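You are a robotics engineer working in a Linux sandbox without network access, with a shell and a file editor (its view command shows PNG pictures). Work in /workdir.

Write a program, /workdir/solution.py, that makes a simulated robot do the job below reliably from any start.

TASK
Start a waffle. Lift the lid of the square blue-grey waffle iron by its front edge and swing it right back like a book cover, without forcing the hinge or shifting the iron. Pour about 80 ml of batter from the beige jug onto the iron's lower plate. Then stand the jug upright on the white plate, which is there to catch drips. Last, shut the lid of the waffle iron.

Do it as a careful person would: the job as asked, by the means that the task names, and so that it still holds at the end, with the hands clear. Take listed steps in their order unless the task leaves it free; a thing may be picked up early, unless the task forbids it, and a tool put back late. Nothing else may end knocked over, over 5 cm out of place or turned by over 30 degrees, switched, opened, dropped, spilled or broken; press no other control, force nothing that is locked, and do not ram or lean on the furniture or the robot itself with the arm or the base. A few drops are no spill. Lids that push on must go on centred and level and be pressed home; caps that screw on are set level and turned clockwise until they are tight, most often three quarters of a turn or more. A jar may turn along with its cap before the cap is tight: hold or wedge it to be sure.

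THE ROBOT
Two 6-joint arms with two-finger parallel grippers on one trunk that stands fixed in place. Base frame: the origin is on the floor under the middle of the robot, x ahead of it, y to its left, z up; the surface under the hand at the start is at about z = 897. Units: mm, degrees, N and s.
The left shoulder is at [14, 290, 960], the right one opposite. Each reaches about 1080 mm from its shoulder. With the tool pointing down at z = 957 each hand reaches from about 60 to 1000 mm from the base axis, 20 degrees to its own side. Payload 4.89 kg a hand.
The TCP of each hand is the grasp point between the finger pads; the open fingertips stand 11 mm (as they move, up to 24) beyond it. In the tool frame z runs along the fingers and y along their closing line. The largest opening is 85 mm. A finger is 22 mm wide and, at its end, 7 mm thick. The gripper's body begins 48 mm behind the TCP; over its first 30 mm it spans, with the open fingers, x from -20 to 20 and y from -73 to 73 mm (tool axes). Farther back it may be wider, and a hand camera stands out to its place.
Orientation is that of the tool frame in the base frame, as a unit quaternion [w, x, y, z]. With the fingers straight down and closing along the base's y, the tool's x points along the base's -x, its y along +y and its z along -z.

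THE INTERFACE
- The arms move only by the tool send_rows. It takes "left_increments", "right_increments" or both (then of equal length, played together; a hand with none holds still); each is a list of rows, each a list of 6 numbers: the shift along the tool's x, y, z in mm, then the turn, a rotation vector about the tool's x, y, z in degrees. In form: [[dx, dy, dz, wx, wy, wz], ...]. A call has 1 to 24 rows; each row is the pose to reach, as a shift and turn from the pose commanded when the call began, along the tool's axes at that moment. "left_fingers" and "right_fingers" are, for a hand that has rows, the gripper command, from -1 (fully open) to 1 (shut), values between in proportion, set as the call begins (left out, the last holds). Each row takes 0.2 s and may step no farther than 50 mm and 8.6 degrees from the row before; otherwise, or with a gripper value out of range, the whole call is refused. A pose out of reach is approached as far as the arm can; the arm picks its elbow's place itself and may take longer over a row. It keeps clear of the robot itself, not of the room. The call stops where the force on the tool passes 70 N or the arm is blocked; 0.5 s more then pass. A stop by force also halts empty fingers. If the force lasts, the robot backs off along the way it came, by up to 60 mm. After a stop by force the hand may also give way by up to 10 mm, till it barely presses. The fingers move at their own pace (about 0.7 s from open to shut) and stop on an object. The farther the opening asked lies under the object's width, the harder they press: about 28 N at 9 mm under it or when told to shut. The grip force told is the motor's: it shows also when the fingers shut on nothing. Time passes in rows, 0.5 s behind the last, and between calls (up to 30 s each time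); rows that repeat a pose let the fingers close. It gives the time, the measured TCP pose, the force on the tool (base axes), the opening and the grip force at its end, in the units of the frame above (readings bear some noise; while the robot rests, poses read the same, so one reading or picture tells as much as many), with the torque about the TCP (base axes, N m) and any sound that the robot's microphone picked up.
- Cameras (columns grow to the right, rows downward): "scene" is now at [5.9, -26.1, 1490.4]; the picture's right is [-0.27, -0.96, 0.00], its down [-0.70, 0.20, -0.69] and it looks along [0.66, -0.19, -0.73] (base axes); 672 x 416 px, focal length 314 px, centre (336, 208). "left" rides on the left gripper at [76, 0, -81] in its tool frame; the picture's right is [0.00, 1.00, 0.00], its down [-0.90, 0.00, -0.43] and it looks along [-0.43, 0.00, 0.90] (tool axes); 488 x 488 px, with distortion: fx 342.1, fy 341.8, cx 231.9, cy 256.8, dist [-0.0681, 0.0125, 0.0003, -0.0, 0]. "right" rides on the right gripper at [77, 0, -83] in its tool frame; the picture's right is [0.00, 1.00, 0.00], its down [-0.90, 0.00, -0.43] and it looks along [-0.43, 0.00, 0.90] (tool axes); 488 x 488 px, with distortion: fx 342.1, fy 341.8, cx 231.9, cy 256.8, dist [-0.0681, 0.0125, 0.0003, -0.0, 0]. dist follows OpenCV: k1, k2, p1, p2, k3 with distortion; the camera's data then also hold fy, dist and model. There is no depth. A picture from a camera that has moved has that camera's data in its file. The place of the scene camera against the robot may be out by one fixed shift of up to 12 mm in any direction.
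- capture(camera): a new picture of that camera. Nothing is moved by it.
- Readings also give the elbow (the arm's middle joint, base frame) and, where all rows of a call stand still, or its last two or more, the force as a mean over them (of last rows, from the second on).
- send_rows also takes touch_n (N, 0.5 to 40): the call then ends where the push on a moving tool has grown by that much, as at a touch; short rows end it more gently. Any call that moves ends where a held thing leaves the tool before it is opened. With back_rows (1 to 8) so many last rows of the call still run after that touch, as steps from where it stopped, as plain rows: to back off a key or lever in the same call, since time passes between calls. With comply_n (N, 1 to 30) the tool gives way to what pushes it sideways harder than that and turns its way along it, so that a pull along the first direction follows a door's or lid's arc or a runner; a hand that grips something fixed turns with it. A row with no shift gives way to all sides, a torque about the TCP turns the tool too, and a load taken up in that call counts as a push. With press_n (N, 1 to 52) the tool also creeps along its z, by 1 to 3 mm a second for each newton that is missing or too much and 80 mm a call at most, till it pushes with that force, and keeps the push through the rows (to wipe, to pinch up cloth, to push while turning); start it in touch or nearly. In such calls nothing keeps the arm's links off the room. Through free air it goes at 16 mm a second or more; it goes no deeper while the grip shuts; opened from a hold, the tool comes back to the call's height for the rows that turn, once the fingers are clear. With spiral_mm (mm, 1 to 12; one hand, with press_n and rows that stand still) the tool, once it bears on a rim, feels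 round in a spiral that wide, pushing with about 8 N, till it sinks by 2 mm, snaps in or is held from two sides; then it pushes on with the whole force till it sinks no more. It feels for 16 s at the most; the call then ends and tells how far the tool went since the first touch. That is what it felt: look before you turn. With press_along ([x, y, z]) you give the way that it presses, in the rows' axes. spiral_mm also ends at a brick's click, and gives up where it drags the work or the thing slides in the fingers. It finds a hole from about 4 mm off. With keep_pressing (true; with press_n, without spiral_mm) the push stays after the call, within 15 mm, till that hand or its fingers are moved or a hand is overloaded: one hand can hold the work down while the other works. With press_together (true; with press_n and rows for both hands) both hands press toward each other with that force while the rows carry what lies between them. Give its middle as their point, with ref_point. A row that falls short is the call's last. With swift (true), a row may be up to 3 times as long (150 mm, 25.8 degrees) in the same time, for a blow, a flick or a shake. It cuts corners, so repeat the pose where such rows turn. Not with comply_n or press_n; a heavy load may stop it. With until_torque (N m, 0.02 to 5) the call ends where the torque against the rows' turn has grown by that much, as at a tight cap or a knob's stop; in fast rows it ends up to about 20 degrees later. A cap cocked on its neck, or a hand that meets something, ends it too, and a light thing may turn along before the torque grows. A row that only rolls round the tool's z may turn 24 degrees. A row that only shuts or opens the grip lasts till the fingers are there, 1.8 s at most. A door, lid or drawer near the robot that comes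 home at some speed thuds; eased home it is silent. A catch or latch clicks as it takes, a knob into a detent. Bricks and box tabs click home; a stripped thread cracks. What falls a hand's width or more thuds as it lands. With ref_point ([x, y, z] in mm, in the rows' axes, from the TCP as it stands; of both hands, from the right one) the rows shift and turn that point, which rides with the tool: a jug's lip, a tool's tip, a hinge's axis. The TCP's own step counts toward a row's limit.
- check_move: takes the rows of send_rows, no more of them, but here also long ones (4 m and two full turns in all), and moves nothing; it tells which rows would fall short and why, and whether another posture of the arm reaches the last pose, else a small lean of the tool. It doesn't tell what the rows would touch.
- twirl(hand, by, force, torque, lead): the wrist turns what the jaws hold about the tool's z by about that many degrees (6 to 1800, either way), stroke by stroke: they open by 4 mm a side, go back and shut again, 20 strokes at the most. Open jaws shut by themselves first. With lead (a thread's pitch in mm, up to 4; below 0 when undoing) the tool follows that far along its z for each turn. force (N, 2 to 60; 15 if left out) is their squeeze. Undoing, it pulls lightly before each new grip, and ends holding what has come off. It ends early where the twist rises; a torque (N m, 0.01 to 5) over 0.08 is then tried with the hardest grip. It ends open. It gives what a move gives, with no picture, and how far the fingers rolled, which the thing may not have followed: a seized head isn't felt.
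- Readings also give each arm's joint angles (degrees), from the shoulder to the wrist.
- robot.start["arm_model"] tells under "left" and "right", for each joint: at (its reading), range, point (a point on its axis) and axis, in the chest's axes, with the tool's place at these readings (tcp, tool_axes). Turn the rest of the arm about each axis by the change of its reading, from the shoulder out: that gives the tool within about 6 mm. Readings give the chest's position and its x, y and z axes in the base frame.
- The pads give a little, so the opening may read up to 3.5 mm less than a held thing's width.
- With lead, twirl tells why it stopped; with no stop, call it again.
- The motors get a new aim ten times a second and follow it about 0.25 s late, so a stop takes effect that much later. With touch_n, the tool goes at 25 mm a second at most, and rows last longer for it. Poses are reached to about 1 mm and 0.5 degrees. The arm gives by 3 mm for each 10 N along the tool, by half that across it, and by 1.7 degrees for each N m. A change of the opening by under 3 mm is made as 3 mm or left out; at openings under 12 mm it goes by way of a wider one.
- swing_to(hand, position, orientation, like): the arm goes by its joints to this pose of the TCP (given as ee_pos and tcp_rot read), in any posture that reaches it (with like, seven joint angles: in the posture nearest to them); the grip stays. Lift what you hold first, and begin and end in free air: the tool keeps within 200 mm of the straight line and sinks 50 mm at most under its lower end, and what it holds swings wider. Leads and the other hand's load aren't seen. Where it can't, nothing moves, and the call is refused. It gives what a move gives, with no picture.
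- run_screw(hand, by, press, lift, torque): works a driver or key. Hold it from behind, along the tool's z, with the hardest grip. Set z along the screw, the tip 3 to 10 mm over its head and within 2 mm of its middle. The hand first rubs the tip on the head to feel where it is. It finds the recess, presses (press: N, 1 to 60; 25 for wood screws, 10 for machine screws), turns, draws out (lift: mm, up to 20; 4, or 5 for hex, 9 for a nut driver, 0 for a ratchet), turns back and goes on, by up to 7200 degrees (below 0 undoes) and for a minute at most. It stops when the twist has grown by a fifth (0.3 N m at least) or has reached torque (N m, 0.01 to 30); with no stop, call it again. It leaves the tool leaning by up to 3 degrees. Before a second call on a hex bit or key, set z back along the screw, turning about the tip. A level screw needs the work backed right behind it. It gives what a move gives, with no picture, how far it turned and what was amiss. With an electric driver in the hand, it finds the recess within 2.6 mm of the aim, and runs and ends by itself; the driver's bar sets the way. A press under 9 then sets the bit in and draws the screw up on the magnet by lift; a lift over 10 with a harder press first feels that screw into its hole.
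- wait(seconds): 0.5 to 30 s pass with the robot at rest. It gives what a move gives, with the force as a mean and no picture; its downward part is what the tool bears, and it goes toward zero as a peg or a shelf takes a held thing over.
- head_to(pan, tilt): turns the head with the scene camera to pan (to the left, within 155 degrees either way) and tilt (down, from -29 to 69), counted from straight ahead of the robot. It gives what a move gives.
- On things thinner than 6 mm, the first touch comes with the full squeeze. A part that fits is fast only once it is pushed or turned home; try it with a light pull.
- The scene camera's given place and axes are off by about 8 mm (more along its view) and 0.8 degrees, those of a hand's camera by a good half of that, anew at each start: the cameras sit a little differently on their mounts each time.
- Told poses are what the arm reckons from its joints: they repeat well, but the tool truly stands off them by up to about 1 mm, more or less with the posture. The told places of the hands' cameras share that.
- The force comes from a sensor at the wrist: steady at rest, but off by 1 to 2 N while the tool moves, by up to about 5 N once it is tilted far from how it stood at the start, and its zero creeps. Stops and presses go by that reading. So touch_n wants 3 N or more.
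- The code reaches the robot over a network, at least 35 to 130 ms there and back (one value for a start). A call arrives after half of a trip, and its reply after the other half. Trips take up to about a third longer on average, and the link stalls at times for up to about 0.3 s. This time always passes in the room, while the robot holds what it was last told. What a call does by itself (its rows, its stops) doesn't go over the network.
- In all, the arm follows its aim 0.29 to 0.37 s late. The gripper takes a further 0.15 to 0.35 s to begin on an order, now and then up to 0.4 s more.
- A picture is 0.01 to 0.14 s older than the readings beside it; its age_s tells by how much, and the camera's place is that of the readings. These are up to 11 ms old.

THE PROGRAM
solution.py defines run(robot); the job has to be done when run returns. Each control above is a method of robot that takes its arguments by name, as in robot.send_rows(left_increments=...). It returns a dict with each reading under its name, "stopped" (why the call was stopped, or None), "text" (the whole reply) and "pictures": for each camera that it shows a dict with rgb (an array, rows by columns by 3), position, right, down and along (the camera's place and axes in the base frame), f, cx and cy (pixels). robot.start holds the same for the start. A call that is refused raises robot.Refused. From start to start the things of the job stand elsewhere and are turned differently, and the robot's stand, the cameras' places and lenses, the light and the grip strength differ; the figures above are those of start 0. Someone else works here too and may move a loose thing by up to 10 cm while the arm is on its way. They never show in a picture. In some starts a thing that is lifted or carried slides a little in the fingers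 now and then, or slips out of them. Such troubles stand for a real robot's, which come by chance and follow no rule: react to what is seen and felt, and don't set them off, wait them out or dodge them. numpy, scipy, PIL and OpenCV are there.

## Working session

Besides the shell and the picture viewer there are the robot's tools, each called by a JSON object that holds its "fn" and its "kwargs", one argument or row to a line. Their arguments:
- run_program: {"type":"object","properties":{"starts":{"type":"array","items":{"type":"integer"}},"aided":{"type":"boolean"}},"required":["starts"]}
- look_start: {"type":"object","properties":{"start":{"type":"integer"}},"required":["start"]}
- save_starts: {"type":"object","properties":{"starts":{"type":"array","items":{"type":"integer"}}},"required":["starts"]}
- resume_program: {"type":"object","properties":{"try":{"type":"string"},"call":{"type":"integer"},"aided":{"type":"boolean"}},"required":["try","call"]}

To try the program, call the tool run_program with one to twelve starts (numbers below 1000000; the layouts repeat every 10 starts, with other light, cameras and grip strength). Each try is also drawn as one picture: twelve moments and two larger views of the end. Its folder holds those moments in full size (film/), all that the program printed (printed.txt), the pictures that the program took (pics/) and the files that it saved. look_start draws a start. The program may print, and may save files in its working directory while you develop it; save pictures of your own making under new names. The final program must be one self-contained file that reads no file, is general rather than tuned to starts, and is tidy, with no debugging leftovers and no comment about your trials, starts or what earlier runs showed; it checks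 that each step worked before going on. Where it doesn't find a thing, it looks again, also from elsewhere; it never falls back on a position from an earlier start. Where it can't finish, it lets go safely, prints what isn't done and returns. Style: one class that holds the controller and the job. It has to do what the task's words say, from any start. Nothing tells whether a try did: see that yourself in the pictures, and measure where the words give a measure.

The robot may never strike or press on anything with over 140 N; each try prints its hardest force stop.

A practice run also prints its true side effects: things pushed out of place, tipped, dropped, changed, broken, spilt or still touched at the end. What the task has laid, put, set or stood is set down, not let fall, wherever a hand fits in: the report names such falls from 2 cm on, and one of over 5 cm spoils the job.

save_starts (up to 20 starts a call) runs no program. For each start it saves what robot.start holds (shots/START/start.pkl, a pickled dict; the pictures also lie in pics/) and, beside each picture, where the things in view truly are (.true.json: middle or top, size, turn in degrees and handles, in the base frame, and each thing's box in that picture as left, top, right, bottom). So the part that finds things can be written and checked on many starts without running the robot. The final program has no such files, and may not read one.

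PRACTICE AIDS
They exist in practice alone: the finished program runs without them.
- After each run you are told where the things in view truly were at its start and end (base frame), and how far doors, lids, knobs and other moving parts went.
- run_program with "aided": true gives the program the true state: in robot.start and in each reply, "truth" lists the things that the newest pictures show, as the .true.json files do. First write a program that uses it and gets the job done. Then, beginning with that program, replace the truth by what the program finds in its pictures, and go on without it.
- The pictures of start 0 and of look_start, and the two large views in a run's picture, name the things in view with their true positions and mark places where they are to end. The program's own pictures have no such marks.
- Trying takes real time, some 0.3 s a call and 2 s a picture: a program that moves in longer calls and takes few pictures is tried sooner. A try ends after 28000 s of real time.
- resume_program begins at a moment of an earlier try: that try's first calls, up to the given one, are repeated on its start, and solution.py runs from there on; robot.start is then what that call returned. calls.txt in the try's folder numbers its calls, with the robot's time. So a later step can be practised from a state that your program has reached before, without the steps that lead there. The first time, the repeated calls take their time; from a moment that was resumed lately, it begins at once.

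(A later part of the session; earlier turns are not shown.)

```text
115    width 12.1
118    width 14.9
The jug slid in the fingers.
   landed stopped in row 17 (l [-0.3 -0.   1.7] 14.9
156 inspect jug 0.64 0.6 err [1.2 0.8 0.1] yaw 0.3 tilt 0.0 true 0
   jug plan 35 left (90, 'azimuth', -29)
172 confirm jug 0.59 0 err [-0.5 -0.5  0.2] yaw -0.1 tilt 0.0 true 0
180    width 12.1
183    width 11.5
197 see grip 0.67 -5.36 err [-0.   2.1 -1.4] yaw 0.9 tilt 0.2 true 2 | grip [ 2.6  4.1 -0. ] [-0.  -0.  -3.6] w 11.5
197 level 0.7 47.25 err [ 2.2  0.  -0.7] yaw -2.7 tilt 1.9 true 2 | grip [ 2.2 -0.3 -0.2] [-1.5  0.7 -0. ] w 11.5
201 see grip 0.71 -5.5 err [ 0.2  2.3 -1.4] yaw 1.1 tilt 0.2 true 2 | grip [2.9 4.2 0. ] [-0.  -0.  -3.8] w 11.5
201 level 0.69 47.25 err [ 1.2  0.8 -0.6] yaw 0.9 tilt 1.9 true 2 | grip [ 2.6  3.5 -0.2] [-1.5  0.8 -3.7] w 11.5
215 inspect iron 0.76 96.77 err [4.2 0.8 1. ] yaw 0.2 lid true 97.2
240    width 11.2
   onset 54.67 tilt 58.48 true 58 width 11.2
250    width 15.2
The jug slid in the fingers.
   landed stopped in row 24 (l [ 0.2  0.  -4.8] 15.2
298 inspect jug 0.21 0.24 err [ 151.8 -761.9 -296.9] yaw 165.4 tilt 0.0 true 90
301 inspect jug 0.23 0.25 err [ 137.  -772.1 -295.9] yaw 118.2 tilt 0.0 true 89
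Stopped, as the jug was not found. Not done: pour the batter; stand the jug on the plate; shut the lid.

start 120: the program ran to its end; ended at 495 s after 207 calls; force stops 0; side effects: none; picture: runs/022_start120/film.png
truly, at the start (base frame, mm): waffle iron lid middle [716.0, 50.0, 979.0], turned to -0.0 degrees (shut 0.0, open 100.0); batter jug middle [538.0, -257.0, 957.0], turned -100.0 degrees; waffle iron middle [711.0, 50.0, 929.0], turned -90.0 degrees; side plate middle [490.0, 150.0, 908.0], turned 90.0 degrees; citrus press ram middle [720.0, -280.0, 1161.0], slid to -0.0 (shut 0.0, open 70.0)
truly, at the end (base frame, mm): waffle iron lid middle [716.0, 50.0, 979.0], turned to -0.0 degrees (shut 0.0, open 100.0); batter jug middle [472.0, 167.0, 965.0], turned -43.0 degrees; waffle iron middle [711.0, 50.0, 929.0], turned -90.0 degrees; side plate middle [490.0, 150.0, 908.0], turned 90.0 degrees; soda bottle cap middle [660.0, -685.0, 1110.0], turned 90.0 degrees; gas button middle [710.0, -560.0, 1289.0], slid to -0.0 (shut 0.0, open 5.0); soda maker head middle [716.0, -560.0, 1262.0], slid to 0.5 (shut 0.0, open 110.0); sandwich middle [477.0, 419.0, 931.0], turned -90.0 degrees; sandwich board middle [480.0, 419.0, 903.0], turned -90.0 degrees; soda bottle middle [660.0, -685.0, 1006.0], turned 90.0 degrees
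truly, parts that move: waffle iron lid turns from 0 (shut) to 100 (open) degrees: -0 at the start, -0 to 97.7 on the way, -0 at the end; citrus press ram slides from 0 (shut) to 70 (open) mm: -0 at the start, -0 to -0 on the way, -0 at the end; gas button slides from 0 (shut) to 5 (open) mm: -0 at the start, -0 to -0 on the way, -0 at the end; soda maker head slides from 0 (shut) to 110 (open) mm: 0.5 at the start, 0.5 to 0.5 on the way, 0.5 at the end; waffle iron switch turns from -25 (shut) to 25 (open) degrees: -25 at the start, -25 to -25 on the way, -25 at the end; sandwich press switch turns from -7 (shut) to 7 (open) degrees: -7 at the start, -7 to -7 on the way, -7 at the end; citrus press lever turns from 0 (shut) to 90 (open) degrees: -0 at the start, -0 to -0 on the way, -0 at the end; sandwich press lid turns from 0 (shut) to 100 (open) degrees: -0 at the start, -0 to -0 on the way, -0 at the end
'azimuth', 36)
232 confirm jug 0.67 0 err [ 0.7  0.2 -0.1] yaw -0.3 tilt 0.0 true 0
240    width 12.5
256 see grip 0.7 -0.24 err [ 0.1 -1.7 -0.4] yaw -0.0 tilt 0.2 true 1 | grip [-0.5  0.   0. ] [ 0.   0.  -0.8] w 12.5
256 level 0.77 43.88 err [-0.  -0.8 -1.8] yaw -0.8 tilt 0.6 true 1 | grip [-0.3 -0.9  0.8] [-0.1 -0.7  0. ] w 12.5
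260 see grip 0.69 -0.28 err [ 0.1 -1.6 -0.4] yaw 0.1 tilt 0.2 true 1 | grip [-0.4  0.   0. ] [ 0.   0.  -0.9] w 12.5
260 level 0.78 43.73 err [-0.2 -0.9 -1.7] yaw -0.0 tilt 0.6 true 1 | grip [-0.2 -0.1  0.8] [-0.1 -0.7 -0.8] w 12.5
270 inspect iron 0.76 97.88 err [-0.1 -0.3 -1. ] yaw -0.2 lid true 97.0
   onset 56.26 tilt 60.12 true 59 width 12.5
318 see grip 0.68 -0.27 err [-0.6 -1.1 -0.1] yaw 1.1 tilt 0.2 true 0 | grip [-0.2  0.  -0. ] [ 0.   0.  -0.9] w 12.5
318 level 0.7 37.0 err [-0.7 -0.7 -1.3] yaw 1.1 tilt 0.2 true 0 | grip [-0.1 -0.   0.9] [-0.1 -0.3 -0.9] w 12.5
322 see grip 0.71 -0.38 err [-0.6 -1.  -0.2] yaw 1.2 tilt 0.1 true 0 | grip [-0.1  0.1 -0. ] [ 0.   0.  -1.1] w 12.5
322 level 0.77 36.6 err [-0.6 -0.5 -1.4] yaw 0.9 tilt 0.4 true 0 | grip [ 0.  -0.3  0.9] [-0.1 -0.4 -0.9] w 12.5
   poured 46 of 250; excess 0.52
   onset 59.6 tilt 62.87 true 62 width 12.5
359    width 11.5
368 see grip 0.65 -2.81 err [-1.8  0.5 -1.6] yaw -0.4 tilt 0.2 true 2 | grip [ 1.7  2.4 -0. ] [ 0.  -0.  -1.3] w 11.5
368 level 0.75 31.73 err [-0.5 -0.  -1. ] yaw -0.5 tilt 1.2 true 2 | grip [1.4 2.  0.2] [-0.8  1.1 -1.2] w 11.5
372 see grip 0.6 -3.01 err [-1.9  0.3 -1.6] yaw -0.3 tilt 0.2 true 2 | grip [ 1.6  2.5 -0. ] [-0.   0.  -1.5] w 11.5
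372 level 0.79 31.71 err [-0.6 -0.2 -1. ] yaw -0.4 tilt 1.1 true 2 | grip [1.3 2.2 0.2] [-0.8  1.1 -1.3] w 11.5
   poured 79 of 250; excess 0.70
Poured 79 ml.
378 done: pour the batter
386 inspect plate 0.82 0 err [-1.4 -1.3]
   landed stopped in row 18 (r [-0.   0.1 -1. ] 11.5
420 inspect jug 0.64 0.49 err [-0.   0.8  0. ] yaw -0.0 tilt 0.0 true 0
422 inspect plate 0.89 0 err [-0.9  0.3]
422 done: stand the jug on the plate
   lid plan ('right', (48, 0, -1, -15))
436 confirm iron 0.83 97.72 err [-0.3  0.3  1.2] yaw -0.2 lid true 97.4
486 confirm iron 0.52 0.17 err [ 0.1 -1.6  1.1] yaw -0.0 lid true -0.0
   lid force 17.8 [(98, -1, 0, 0), (92, -18, 0, 3), (86, -17, 0, 1), (80, -12, 1, 2), (75, 0, -2, 2), (69, 3, 1, 2), (63, 2, -4, 2), (57, 0, -3, 2), (51, 0, -1, 1), (46, -1, 0, 1), (40, -1, -3, 0), (34, -1, 0, 0), (28, -1, -2, -1), (22, -2, 1, -1), (17, 0, -4, 0), (11, 0, 0, -1)]
486 done: shut the lid

start 121: the program ran to its end; ended at 403 s after 169 calls; force stops 0; side effects: none; picture: runs/022_start121/film.png
truly, at the start (base frame, mm): waffle iron lid middle [766.0, 100.0, 979.0], turned to -0.0 degrees (shut 0.0, open 100.0); batter jug middle [477.0, -96.0, 957.0], turned -106.0 degrees; waffle iron middle [761.0, 100.0, 929.0], turned -90.0 degrees; side plate middle [505.0, 223.0, 908.0], turned -6.0 degrees; citrus press ram middle [770.0, -230.0, 1161.0], slid to -0.0 (shut 0.0, open 70.0)
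truly, at the end (base frame, mm): waffle iron lid middle [766.0, 100.0, 979.0], turned to -0.0 degrees (shut 0.0, open 100.0); batter jug middle [506.0, 243.0, 965.0], turned -91.0 degrees; waffle iron middle [761.0, 100.0, 929.0], turned -90.0 degrees; side plate middle [505.0, 223.0, 908.0], turned -6.0 degrees; sandwich middle [527.0, 469.0, 931.0], turned -90.0 degrees; soda bottle cap middle [710.0, -635.0, 1110.0], turned 90.0 degrees; sandwich board middle [530.0, 469.0, 903.0], turned -90.0 degrees
truly, parts that move: waffle iron lid turns from 0 (shut) to 100 (open) degrees: -0 at the start, -0 to 98.1 on the way, -0 at the end; citrus press ram slides from 0 (shut) to 70 (open) mm: -0 at the start, -0 to -0 on the way, -0 at the end; sandwich press switch turns from -7 (shut) to 7 (open) degrees: -7 at the start, -7 to -7 on the way, -7 at the end; sandwich press lid turns from 0 (shut) to 100 (open) degrees: -0 at the start, -0 to -0 on the way, -0 at the end; citrus press lever turns from 0 (shut) to 90 (open) degrees: -0 at the start, -0 to -0 on the way, -0 at the end; waffle iron switch turns from -25 (shut) to 25 (open) degrees: -25 at the start, -25 to -25 on the way, -25 at the end; tableware top drawer slides from 0 (shut) to 440 (open) mm: 0 at the start, 0 to 0 on the way, 0 at the end; toaster lever slides from 0 (shut) to 76 (open) mm: -0 at the start, -0 to -0 on the way, -0 at the end
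plan 25 left (90, 'azimuth', -17)
117 confirm jug 0.62 0 err [ 0.3 -0.1  0.8] yaw -0.6 tilt 0.0 true 0
125    width 11.9
147 see grip 0.72 3.96 err [ 0.1  1.5 -0.3] yaw 1.2 tilt 0.2 true 1 | grip [ 0.2 -4.  -0. ] [ 0. -0. -0.] w 11.9
147 level 0.76 39.27 err [-0.   0.8  0.5] yaw 1.2 tilt 0.9 true 1 | grip [-0.  -4.1 -0.3] [-0.2  0.6 -0. ] w 11.9
151 see grip 0.72 3.87 err [ 0.3  1.6 -0.3] yaw 1.4 tilt 0.2 true 1 | grip [ 0.4 -3.9 -0. ] [ 0.  -0.  -0.2] w 11.9
151 level 0.76 39.22 err [0.2 0.9 0.2] yaw 1.2 tilt 0.9 true 1 | grip [ 0.2 -4.2 -0. ] [-0.2  0.6 -0. ] w 11.9
167 inspect iron 0.75 98.4 err [ 0.3 -0.2  1.7] yaw -0.2 lid true 97.2
   onset 58.41 tilt 62.49 true 62 width 11.9
223 see grip 0.66 2.93 err [-0.1  0.9  0.2] yaw 1.8 tilt 0.3 true 1 | grip [ 0.3 -3.2 -0. ] [-0.   0.  -0.8] w 11.9
223 level 0.74 32.35 err [ 0.1 -0.   0.9] yaw 1.2 tilt 1.1 true 1 | grip [ 0.1 -3.9  0. ] [-0.   0.9 -0.2] w 11.9
228 see grip 0.67 2.97 err [-0.1  0.8  0.2] yaw 1.8 tilt 0.3 true 1 | grip [ 0.2 -3.2  0. ] [-0.   0.  -0.8] w 11.9
228 level 0.75 32.58 err [-0.1 -0.2  0.5] yaw 1.8 tilt 1.2 true 1 | grip [-0.1 -3.1  0.4] [-0.1  0.9 -0.8] w 11.9
   poured 43 of 219; excess 0.71
246    width 11.5
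   onset 61.78 tilt 65.58 true 66 width 11.5
283 see grip 0.68 3.46 err [-0.3  1.2 -0.4] yaw 1.4 tilt 0.3 true 1 | grip [ 0.4 -3.6 -0. ] [ 0.   0.  -0.5] w 11.5
283 level 0.73 26.69 err [-0.4  0.1  0.3] yaw 1.6 tilt 1.2 true 1 | grip [ 0.1 -3.3  0.1] [-0.   1.  -0.8] w 11.5
287 see grip 0.7 3.49 err [-0.3  1.2 -0.3] yaw 1.4 tilt 0.3 true 1 | grip [ 0.6 -3.7  0. ] [ 0.   0.  -0.6] w 11.5
287 level 0.76 26.95 err [-0.2  0.1  0.4] yaw 1.4 tilt 1.2 true 1 | grip [ 0.2 -3.8  0.1] [-0.1  1.1 -0.5] w 11.5
   poured 79 of 219; excess 0.77
Poured 79 ml.
296 done: pour the batter
306 inspect plate 0.74 0 err [1.  0.4]
   landed stopped in row 17 (l [-0.3  0.   0.1] 11.5
338 inspect jug 0.66 0.52 err [ 1.2 -0.2  0. ] yaw -0.4 tilt 0.0 true 0
340 inspect plate 0.91 0 err [ 2.1 -1.3]
340 done: stand the jug on the plate
   lid plan ('left', (60, 0, -1, 0))
345 confirm iron 0.83 97.93 err [-0.5  1.9  2.4] yaw -0.2 lid true 97.6
398 confirm iron 0.6 -0.11 err [0.2 0.4 2.4] yaw -0.0 lid true -0.0
   lid force 17.4 [(98, -1, 0, -1), (92, -17, 0, 3), (86, -15, 0, 3), (81, -8, -1, 3), (75, -5, -1, 2), (69, 2, -2, 3), (63, 2, 0, 2), (57, 1, -3, 2), (51, 1, 0, 1), (46, -2, -3, 1), (40, -2, 0, 1), (34, -3, 0, 1), (28, -2, -4, 1), (22, -2, 0, 0), (17, -2, 0, 0), (11, 3, 1, 0)]
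398 done: shut the lid

start 126: the program ran to its end; ended at 377 s after 167 calls; force stops 0; side effects: none; picture: runs/022_start126/film.png
truly, at the start (base frame, mm): waffle iron lid middle [716.0, 100.0, 979.0], turned to -0.0 degrees (shut 0.0, open 100.0); batter jug middle [519.0, -97.0, 957.0], turned 14.0 degrees; waffle iron middle [711.0, 100.0, 929.0], turned -90.0 degrees; side plate middle [458.0, 221.0, 908.0], turned 98.0 degrees; citrus press ram middle [720.0, -230.0, 1161.0], slid to -0.0 (shut 0.0, open 70.0)
truly, at the end (base frame, mm): waffle iron lid middle [716.0, 100.0, 979.0], turned to -0.0 degrees (shut 0.0, open 100.0); batter jug middle [453.0, 202.0, 965.0], turned 75.0 degrees; waffle iron middle [711.0, 100.0, 929.0], turned -90.0 degrees; side plate middle [458.0, 221.0, 908.0], turned 98.0 degrees; soda bottle cap middle [660.0, -635.0, 1110.0], turned 90.0 degrees; sandwich middle [477.0, 469.0, 931.0], turned -90.0 degrees; gas button middle [710.0, -510.0, 1289.0], slid to -0.0 (shut 0.0, open 5.0); soda maker head middle [716.0, -510.0, 1262.0], slid to 0.5 (shut 0.0, open 110.0); sandwich board middle [480.0, 469.0, 903.0], turned -90.0 degrees; soda bottle middle [660.0, -635.0, 1006.0], turned 90.0 degrees
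truly, parts that move: waffle iron lid turns from 0 (shut) to 100 (open) degrees: -0 at the start, -0 to 98.3 on the way, -0 at the end; citrus press ram slides from 0 (shut) to 70 (open) mm: -0 at the start, -0 to -0 on the way, -0 at the end; gas button slides from 0 (shut) to 5 (open) mm: -0 at the start, -0 to -0 on the way, -0 at the end; soda maker head slides from 0 (shut) to 110 (open) mm: 0.5 at the start, 0.5 to 0.5 on the way, 0.5 at the end; citrus press lever turns from 0 (shut) to 90 (open) degrees: -0 at the start, -0 to -0 on the way, -0 at the end; sandwich press lid turns from 0 (shut) to 100 (open) degrees: -0 at the start, -0 to -0 on the way, -0 at the end; waffle iron switch turns from -25 (shut) to 25 (open) degrees: -25 at the start, -25 to -25 on the way, -25 at the end; sandwich press switch turns from -7 (shut) to 7 (open) degrees: -7 at the start, -7 to -7 on the way, -7 at the end
rr [0.1 0.2 0. ] yaw -0.3 tilt 0.0 true 0
   jug plan 35 left (-90, 'azimuth', -76)
111 confirm jug 0.65 0 err [ 0.  -0.2  0.9] yaw -0.1 tilt 0.0 true 0
120    width 12.0
137 see grip 0.57 6.92 err [-0.3 -1.2 -0.9] yaw 4.8 tilt 0.2 true 1 | grip [ 1.   5.5 -0. ] [ 0.   0.  -4.5] w 12.0
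137 level 0.74 38.67 err [-0.3  0.6 -0.1] yaw 0.3 tilt 0.8 true 1 | grip [ 0.5  0.6 -0.2] [0.1 0.9 0. ] w 12.0
141 see grip 0.59 -1.6 err [-1.5  0.3 -1. ] yaw -1.5 tilt 0.2 true 1 | grip [ 1. -1.  0.] [-0.  -0.   1.8] w 12.0
141 level 0.74 38.74 err [ 0.5 -1.3 -0.2] yaw 4.8 tilt 0.8 true 1 | grip [ 1.   6.  -0.1] [ 0.1  0.9 -4.5] w 12.0
154 inspect iron 0.74 98.24 err [1.  1.6 1.6] yaw -0.1 lid true 97.7
   onset 58.67 tilt 62.77 true 62 width 12.0
188    width 11.5
204 see grip 0.62 6.2 err [-0.6 -0.9 -1. ] yaw 3.7 tilt 0.5 true 1 | grip [1.1 5.  0. ] [-0.  -0.  -3.9] w 11.5
204 level 0.74 32.33 err [-0.7  1.4  0.2] yaw -2.0 tilt 1.5 true 1 | grip [ 0.6 -1.3 -0.3] [0.1 1.1 1.8] w 11.5
208 see grip 0.59 5.48 err [-0.8 -1.9 -0.9] yaw 3.1 tilt 0.5 true 1 | grip [ 1.2  4.5 -0. ] [-0.  -0.  -3.3] w 11.5
208 level 0.73 32.62 err [ 0.4 -1.6 -0.1] yaw 3.7 tilt 1.6 true 1 | grip [0.9 5.2 0.1] [ 0.2  1.1 -3.9] w 11.5
   poured 40 of 216; excess 0.99
   onset 61.78 tilt 66.03 true 66 width 11.5
256 see grip 0.58 6.42 err [-0.7 -1.5 -1.1] yaw 4.1 tilt 0.3 true 1 | grip [1.3 5.2 0. ] [-0.  -0.  -4.1] w 11.5
256 level 0.78 25.24 err [ 0.2 -0.8  0.2] yaw 3.3 tilt 1.3 true 1 | grip [ 0.9  4.3 -0.4] [ 0.1  1.1 -3.3] w 11.5
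260 see grip 0.61 6.06 err [-0.6 -1.2 -1.1] yaw 3.9 tilt 0.3 true 1 | grip [1.  4.8 0. ] [-0.  -0.  -3.9] w 11.5
260 level 0.74 26.42 err [ 0.7 -0.7  0.1] yaw 4.1 tilt 1.5 true 1 | grip [ 0.6  5.1 -0.2] [ 0.1  1.3 -4.1] w 11.5
264 see grip 0.59 6.4 err [-0.8 -1.5 -1.1] yaw 4.1 tilt 0.3 true 1 | grip [1.4 5.1 0. ] [-0.  -0.  -4.1] w 11.5
264 level 0.76 26.58 err [ 0.4 -0.9  0.2] yaw 3.9 tilt 1.5 true 1 | grip [ 0.9  5.  -0.3] [ 0.2  1.3 -3.9] w 11.5
   poured 78 of 216; excess 1.00
Poured 78 ml.
270 done: pour the batter
283 inspect plate 0.69 0 err [-0.3  1.3]
   landed stopped in row 18 (l [ 0.4 -0.3 -0.6] 11.5
314 inspect jug 0.69 0.59 err [0.4 0.2 0. ] yaw -1.0 tilt 0.0 true 0
316 inspect plate 0.91 0 err [ 0.5 -1.2]
316 done: stand the jug on the plate
   lid plan ('left', (60, 0, -1, 0))
321 confirm iron 0.73 97.85 err [0.3 1.  0.9] yaw -0.1 lid true 98.1
371 confirm iron 0.55 -0.17 err [-0.3 -1.1  1.8] yaw -0.3 lid true -0.0
   lid force 6.9 
371 done: shut the lid

start 129: the program ran to its end; ended at 384 s after 169 calls; force stops 0; side effects: none; picture: runs/022_start129/film.png
truly, at the start (base frame, mm): waffle iron lid middle [766.0, 100.0, 979.0], turned to -0.0 degrees (shut 0.0, open 100.0); batter jug middle [501.0, -47.0, 957.0], turned -130.0 degrees; waffle iron middle [761.0, 100.0, 929.0], turned -90.0 degrees; side plate middle [516.0, 246.0, 908.0], turned 5.0 degrees; citrus press ram middle [770.0, -230.0, 1161.0], slid to -0.0 (shut 0.0, open 70.0)
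truly, at the end (base frame, mm): waffle iron lid middle [766.0, 100.0, 979.0], turned to -0.0 degrees (shut 0.0, open 100.0); batter jug middle [510.0, 266.0, 965.0], turned -75.0 degrees; waffle iron middle [761.0, 100.0, 929.0], turned -90.0 degrees; side plate middle [516.0, 246.0, 908.0], turned 5.0 degrees; sandwich middle [527.0, 469.0, 931.0], turned -90.0 degrees; soda bottle cap middle [710.0, -635.0, 1110.0], turned 90.0 degrees; sandwich board middle [530.0, 469.0, 903.0], turned -90.0 degrees
truly, parts that move: waffle iron lid turns from 0 (shut) to 100 (open) degrees: -0 at the start, -0 to 98.3 on the way, -0 at the end; citrus press ram slides from 0 (shut) to 70 (open) mm: -0 at the start, -0 to -0 on the way, -0 at the end; sandwich press switch turns from -7 (shut) to 7 (open) degrees: -7 at the start, -7 to -7 on the way, -7 at the end; citrus press lever turns from 0 (shut) to 90 (open) degrees: -0 at the start, -0 to -0 on the way, -0 at the end; waffle iron switch turns from -25 (shut) to 25 (open) degrees: -25 at the start, -25 to -25 on the way, -25 at the end; sandwich press lid turns from 0 (shut) to 100 (open) degrees: -0 at the start, -0 to -0 on the way, -0 at the end; tableware top drawer slides from 0 (shut) to 440 (open) mm: 0 at the start, 0 to 0 on the way, 0 at the end; toaster lever slides from 0 (shut) to 76 (open) mm: -0 at the start, -0 to -0 on the way, -0 at the end
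 1.7  0.3] yaw 0.6 lid true -0.0
84 confirm iron 0.8 97.87 err [-0.8 -1.4  0.4] yaw 0.6 lid true 97.8
   lid force 5.7 
84 done: open the lid
89 inspect jug 0.69 0.53 err [-1.1  0.6  0. ] yaw 0.3 tilt 0.0 true 0
   jug plan 34 left (90, 'azimuth', -40)
110 confirm jug 0.58 0 err [-1.4 -0.1  0.4] yaw -0.4 tilt 0.0 true 0
118    width 12.0
134 see grip 0.71 0.03 err [-0.1  1.  -0.9] yaw 1.5 tilt 0.3 true 0 | grip [ 1.4 -0.5 -0. ] [-0.   0.  -1.5] w 12.0
134 level 0.74 48.13 err [ 0.4  0.3 -0.6] yaw -0.0 tilt 0.3 true 0 | grip [ 1.4 -2.3  0. ] [-0.2  0.3 -0. ] w 12.0
138 see grip 0.74 -0.0 err [ 0.1  1.  -0.9] yaw 1.7 tilt 0.3 true 0 | grip [ 1.5 -0.6 -0. ] [-0.  -0.  -1.7] w 12.0
138 level 0.75 48.08 err [ 0.1  0.5 -0.9] yaw 1.5 tilt 0.2 true 0 | grip [ 1.4 -0.8  0.2] [-0.2  0.3 -1.5] w 12.0
152 inspect iron 0.76 98.66 err [0.4 1.3 0. ] yaw -0.0 lid true 97.8
170    width 11.7
   onset 54.28 tilt 58.07 true 58 width 11.7
191    width 12.0
206 see grip 0.62 0.57 err [-0.1  1.7 -1.2] yaw 1.3 tilt 0.4 true 1 | grip [ 1.9 -1.  -0. ] [ 0.   0.  -1.3] w 12.0
206 level 0.74 39.58 err [-0.1  1.2 -0.6] yaw 1.8 tilt 0.9 true 1 | grip [ 1.7 -0.6 -0.3] [-0.2  0.5 -1.7] w 12.0
210 see grip 0.6 -0.08 err [-0.4  1.7 -1.2] yaw 1.6 tilt 0.4 true 1 | grip [ 1.8 -0.4 -0. ] [ 0.   0.  -1.6] w 12.0
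210 level 0.74 40.45 err [-0.   1.  -0.7] yaw 1.3 tilt 1.1 true 1 | grip [ 1.6 -0.8 -0.1] [-0.2  0.6 -1.3] w 12.0
   poured 52 of 277; excess 0.03
226    width 11.7
   onset 58.04 tilt 60.47 true 60 width 11.7
262 see grip 0.6 2.44 err [-0.   1.  -0.9] yaw 0.1 tilt 0.0 true 1 | grip [ 1.9 -2.4  0. ] [-0.   0.   0.1] w 11.7
262 level 0.71 35.11 err [-0.4  0.3 -0.2] yaw 1.7 tilt 0.8 true 1 | grip [ 1.6 -0.7 -0.2] [-0.3  0.7 -1.6] w 11.7
266 see grip 0.61 1.1 err [-0.4  1.1 -0.9] yaw 1.0 tilt 0.0 true 1 | grip [ 1.8 -1.4 -0. ] [ 0.  -0.  -0.8] w 11.7
266 level 0.72 35.63 err [ 0.2  0.4 -0.3] yaw 0.1 tilt 0.8 true 1 | grip [ 1.6 -2.4 -0.1] [-0.3  0.7  0.1] w 11.7
   poured 82 of 277; excess 0.17
Poured 82 ml.
274 done: pour the batter
287 inspect plate 0.68 0 err [-0.8  1.4]
   landed stopped in row 18 (l [-0.5  0.1 -0.7] 11.7
319 inspect jug 0.6 0.48 err [-1.1  0.6  0. ] yaw 0.7 tilt 0.0 true 0
321 inspect plate 0.91 0 err [-1.6  0.8]
321 done: stand the jug on the plate
   lid plan ('left', (60, 0, -1, 0))
326 confirm iron 0.79 98.36 err [-0.4  0.8  0.3] yaw -0.0 lid true 98.1
378 confirm iron 0.58 0.05 err [ 0.2  1.2 -0.7] yaw 0.2 lid true -0.0
   lid force 5.7 
378 done: shut the lid
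```

```bash
cd /workdir; ls; ls dev; wc -l dev/p*.py; cat dev/build.sh; ls runs | tail -20
```

```text
__pycache__
dev
pics
runs
shots
solution.py
start0
b1.py
base.py
build.sh
dbg.py
e1.py
e2.py
e3.py
e4.py
e5.py
e6.py
fake.py
g1.py
g2.py
g3.py
g4.py
g5.py
k0.py
k1.py
k2.py
k3.py
m0.png
m12.png
m18.png
m6.png
mk.py
mont.py
p1_head.py
p1_old.py
p2_motion.py
p3_engine.py
p3_truth.py
p3_vision.py
p3_vision_020.py
p4_job.py
p4_job_020.py
p4_old.py
p4_old2.py
p5_debug.py
pk.py
st.py
summ.py
t_hook.py
t_lid.py
t_lift.py
v.png
v1.png
vis
why.py
why2.py
why3.py
   235 dev/p1_head.py
   124 dev/p1_old.py
   256 dev/p2_motion.py
   180 dev/p3_engine.py
    72 dev/p3_truth.py
   157 dev/p3_vision.py
   149 dev/p3_vision_020.py
   470 dev/p4_job.py
   466 dev/p4_job_020.py
   325 dev/p4_old.py
   477 dev/p4_old2.py
    71 dev/p5_debug.py
    13 dev/pk.py
  2995 total
#!/bin/bash
cd /workdir; cat dev/p1_head.py dev/p2_motion.py dev/p3_engine.py dev/p3_vision.py dev/p4_job.py $(for f in "$@"; do echo dev/$f; done) > solution.py; python3 -m py_compile solution.py
020_start105
020_start106
020_start107
020_start108
020_start109
020_start110
020_start111
021_start109
022_start112
022_start113
022_start114
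022_start115
022_start116
022_start117
022_start118
022_start119
022_start120
022_start121
022_start126
022_start129
```

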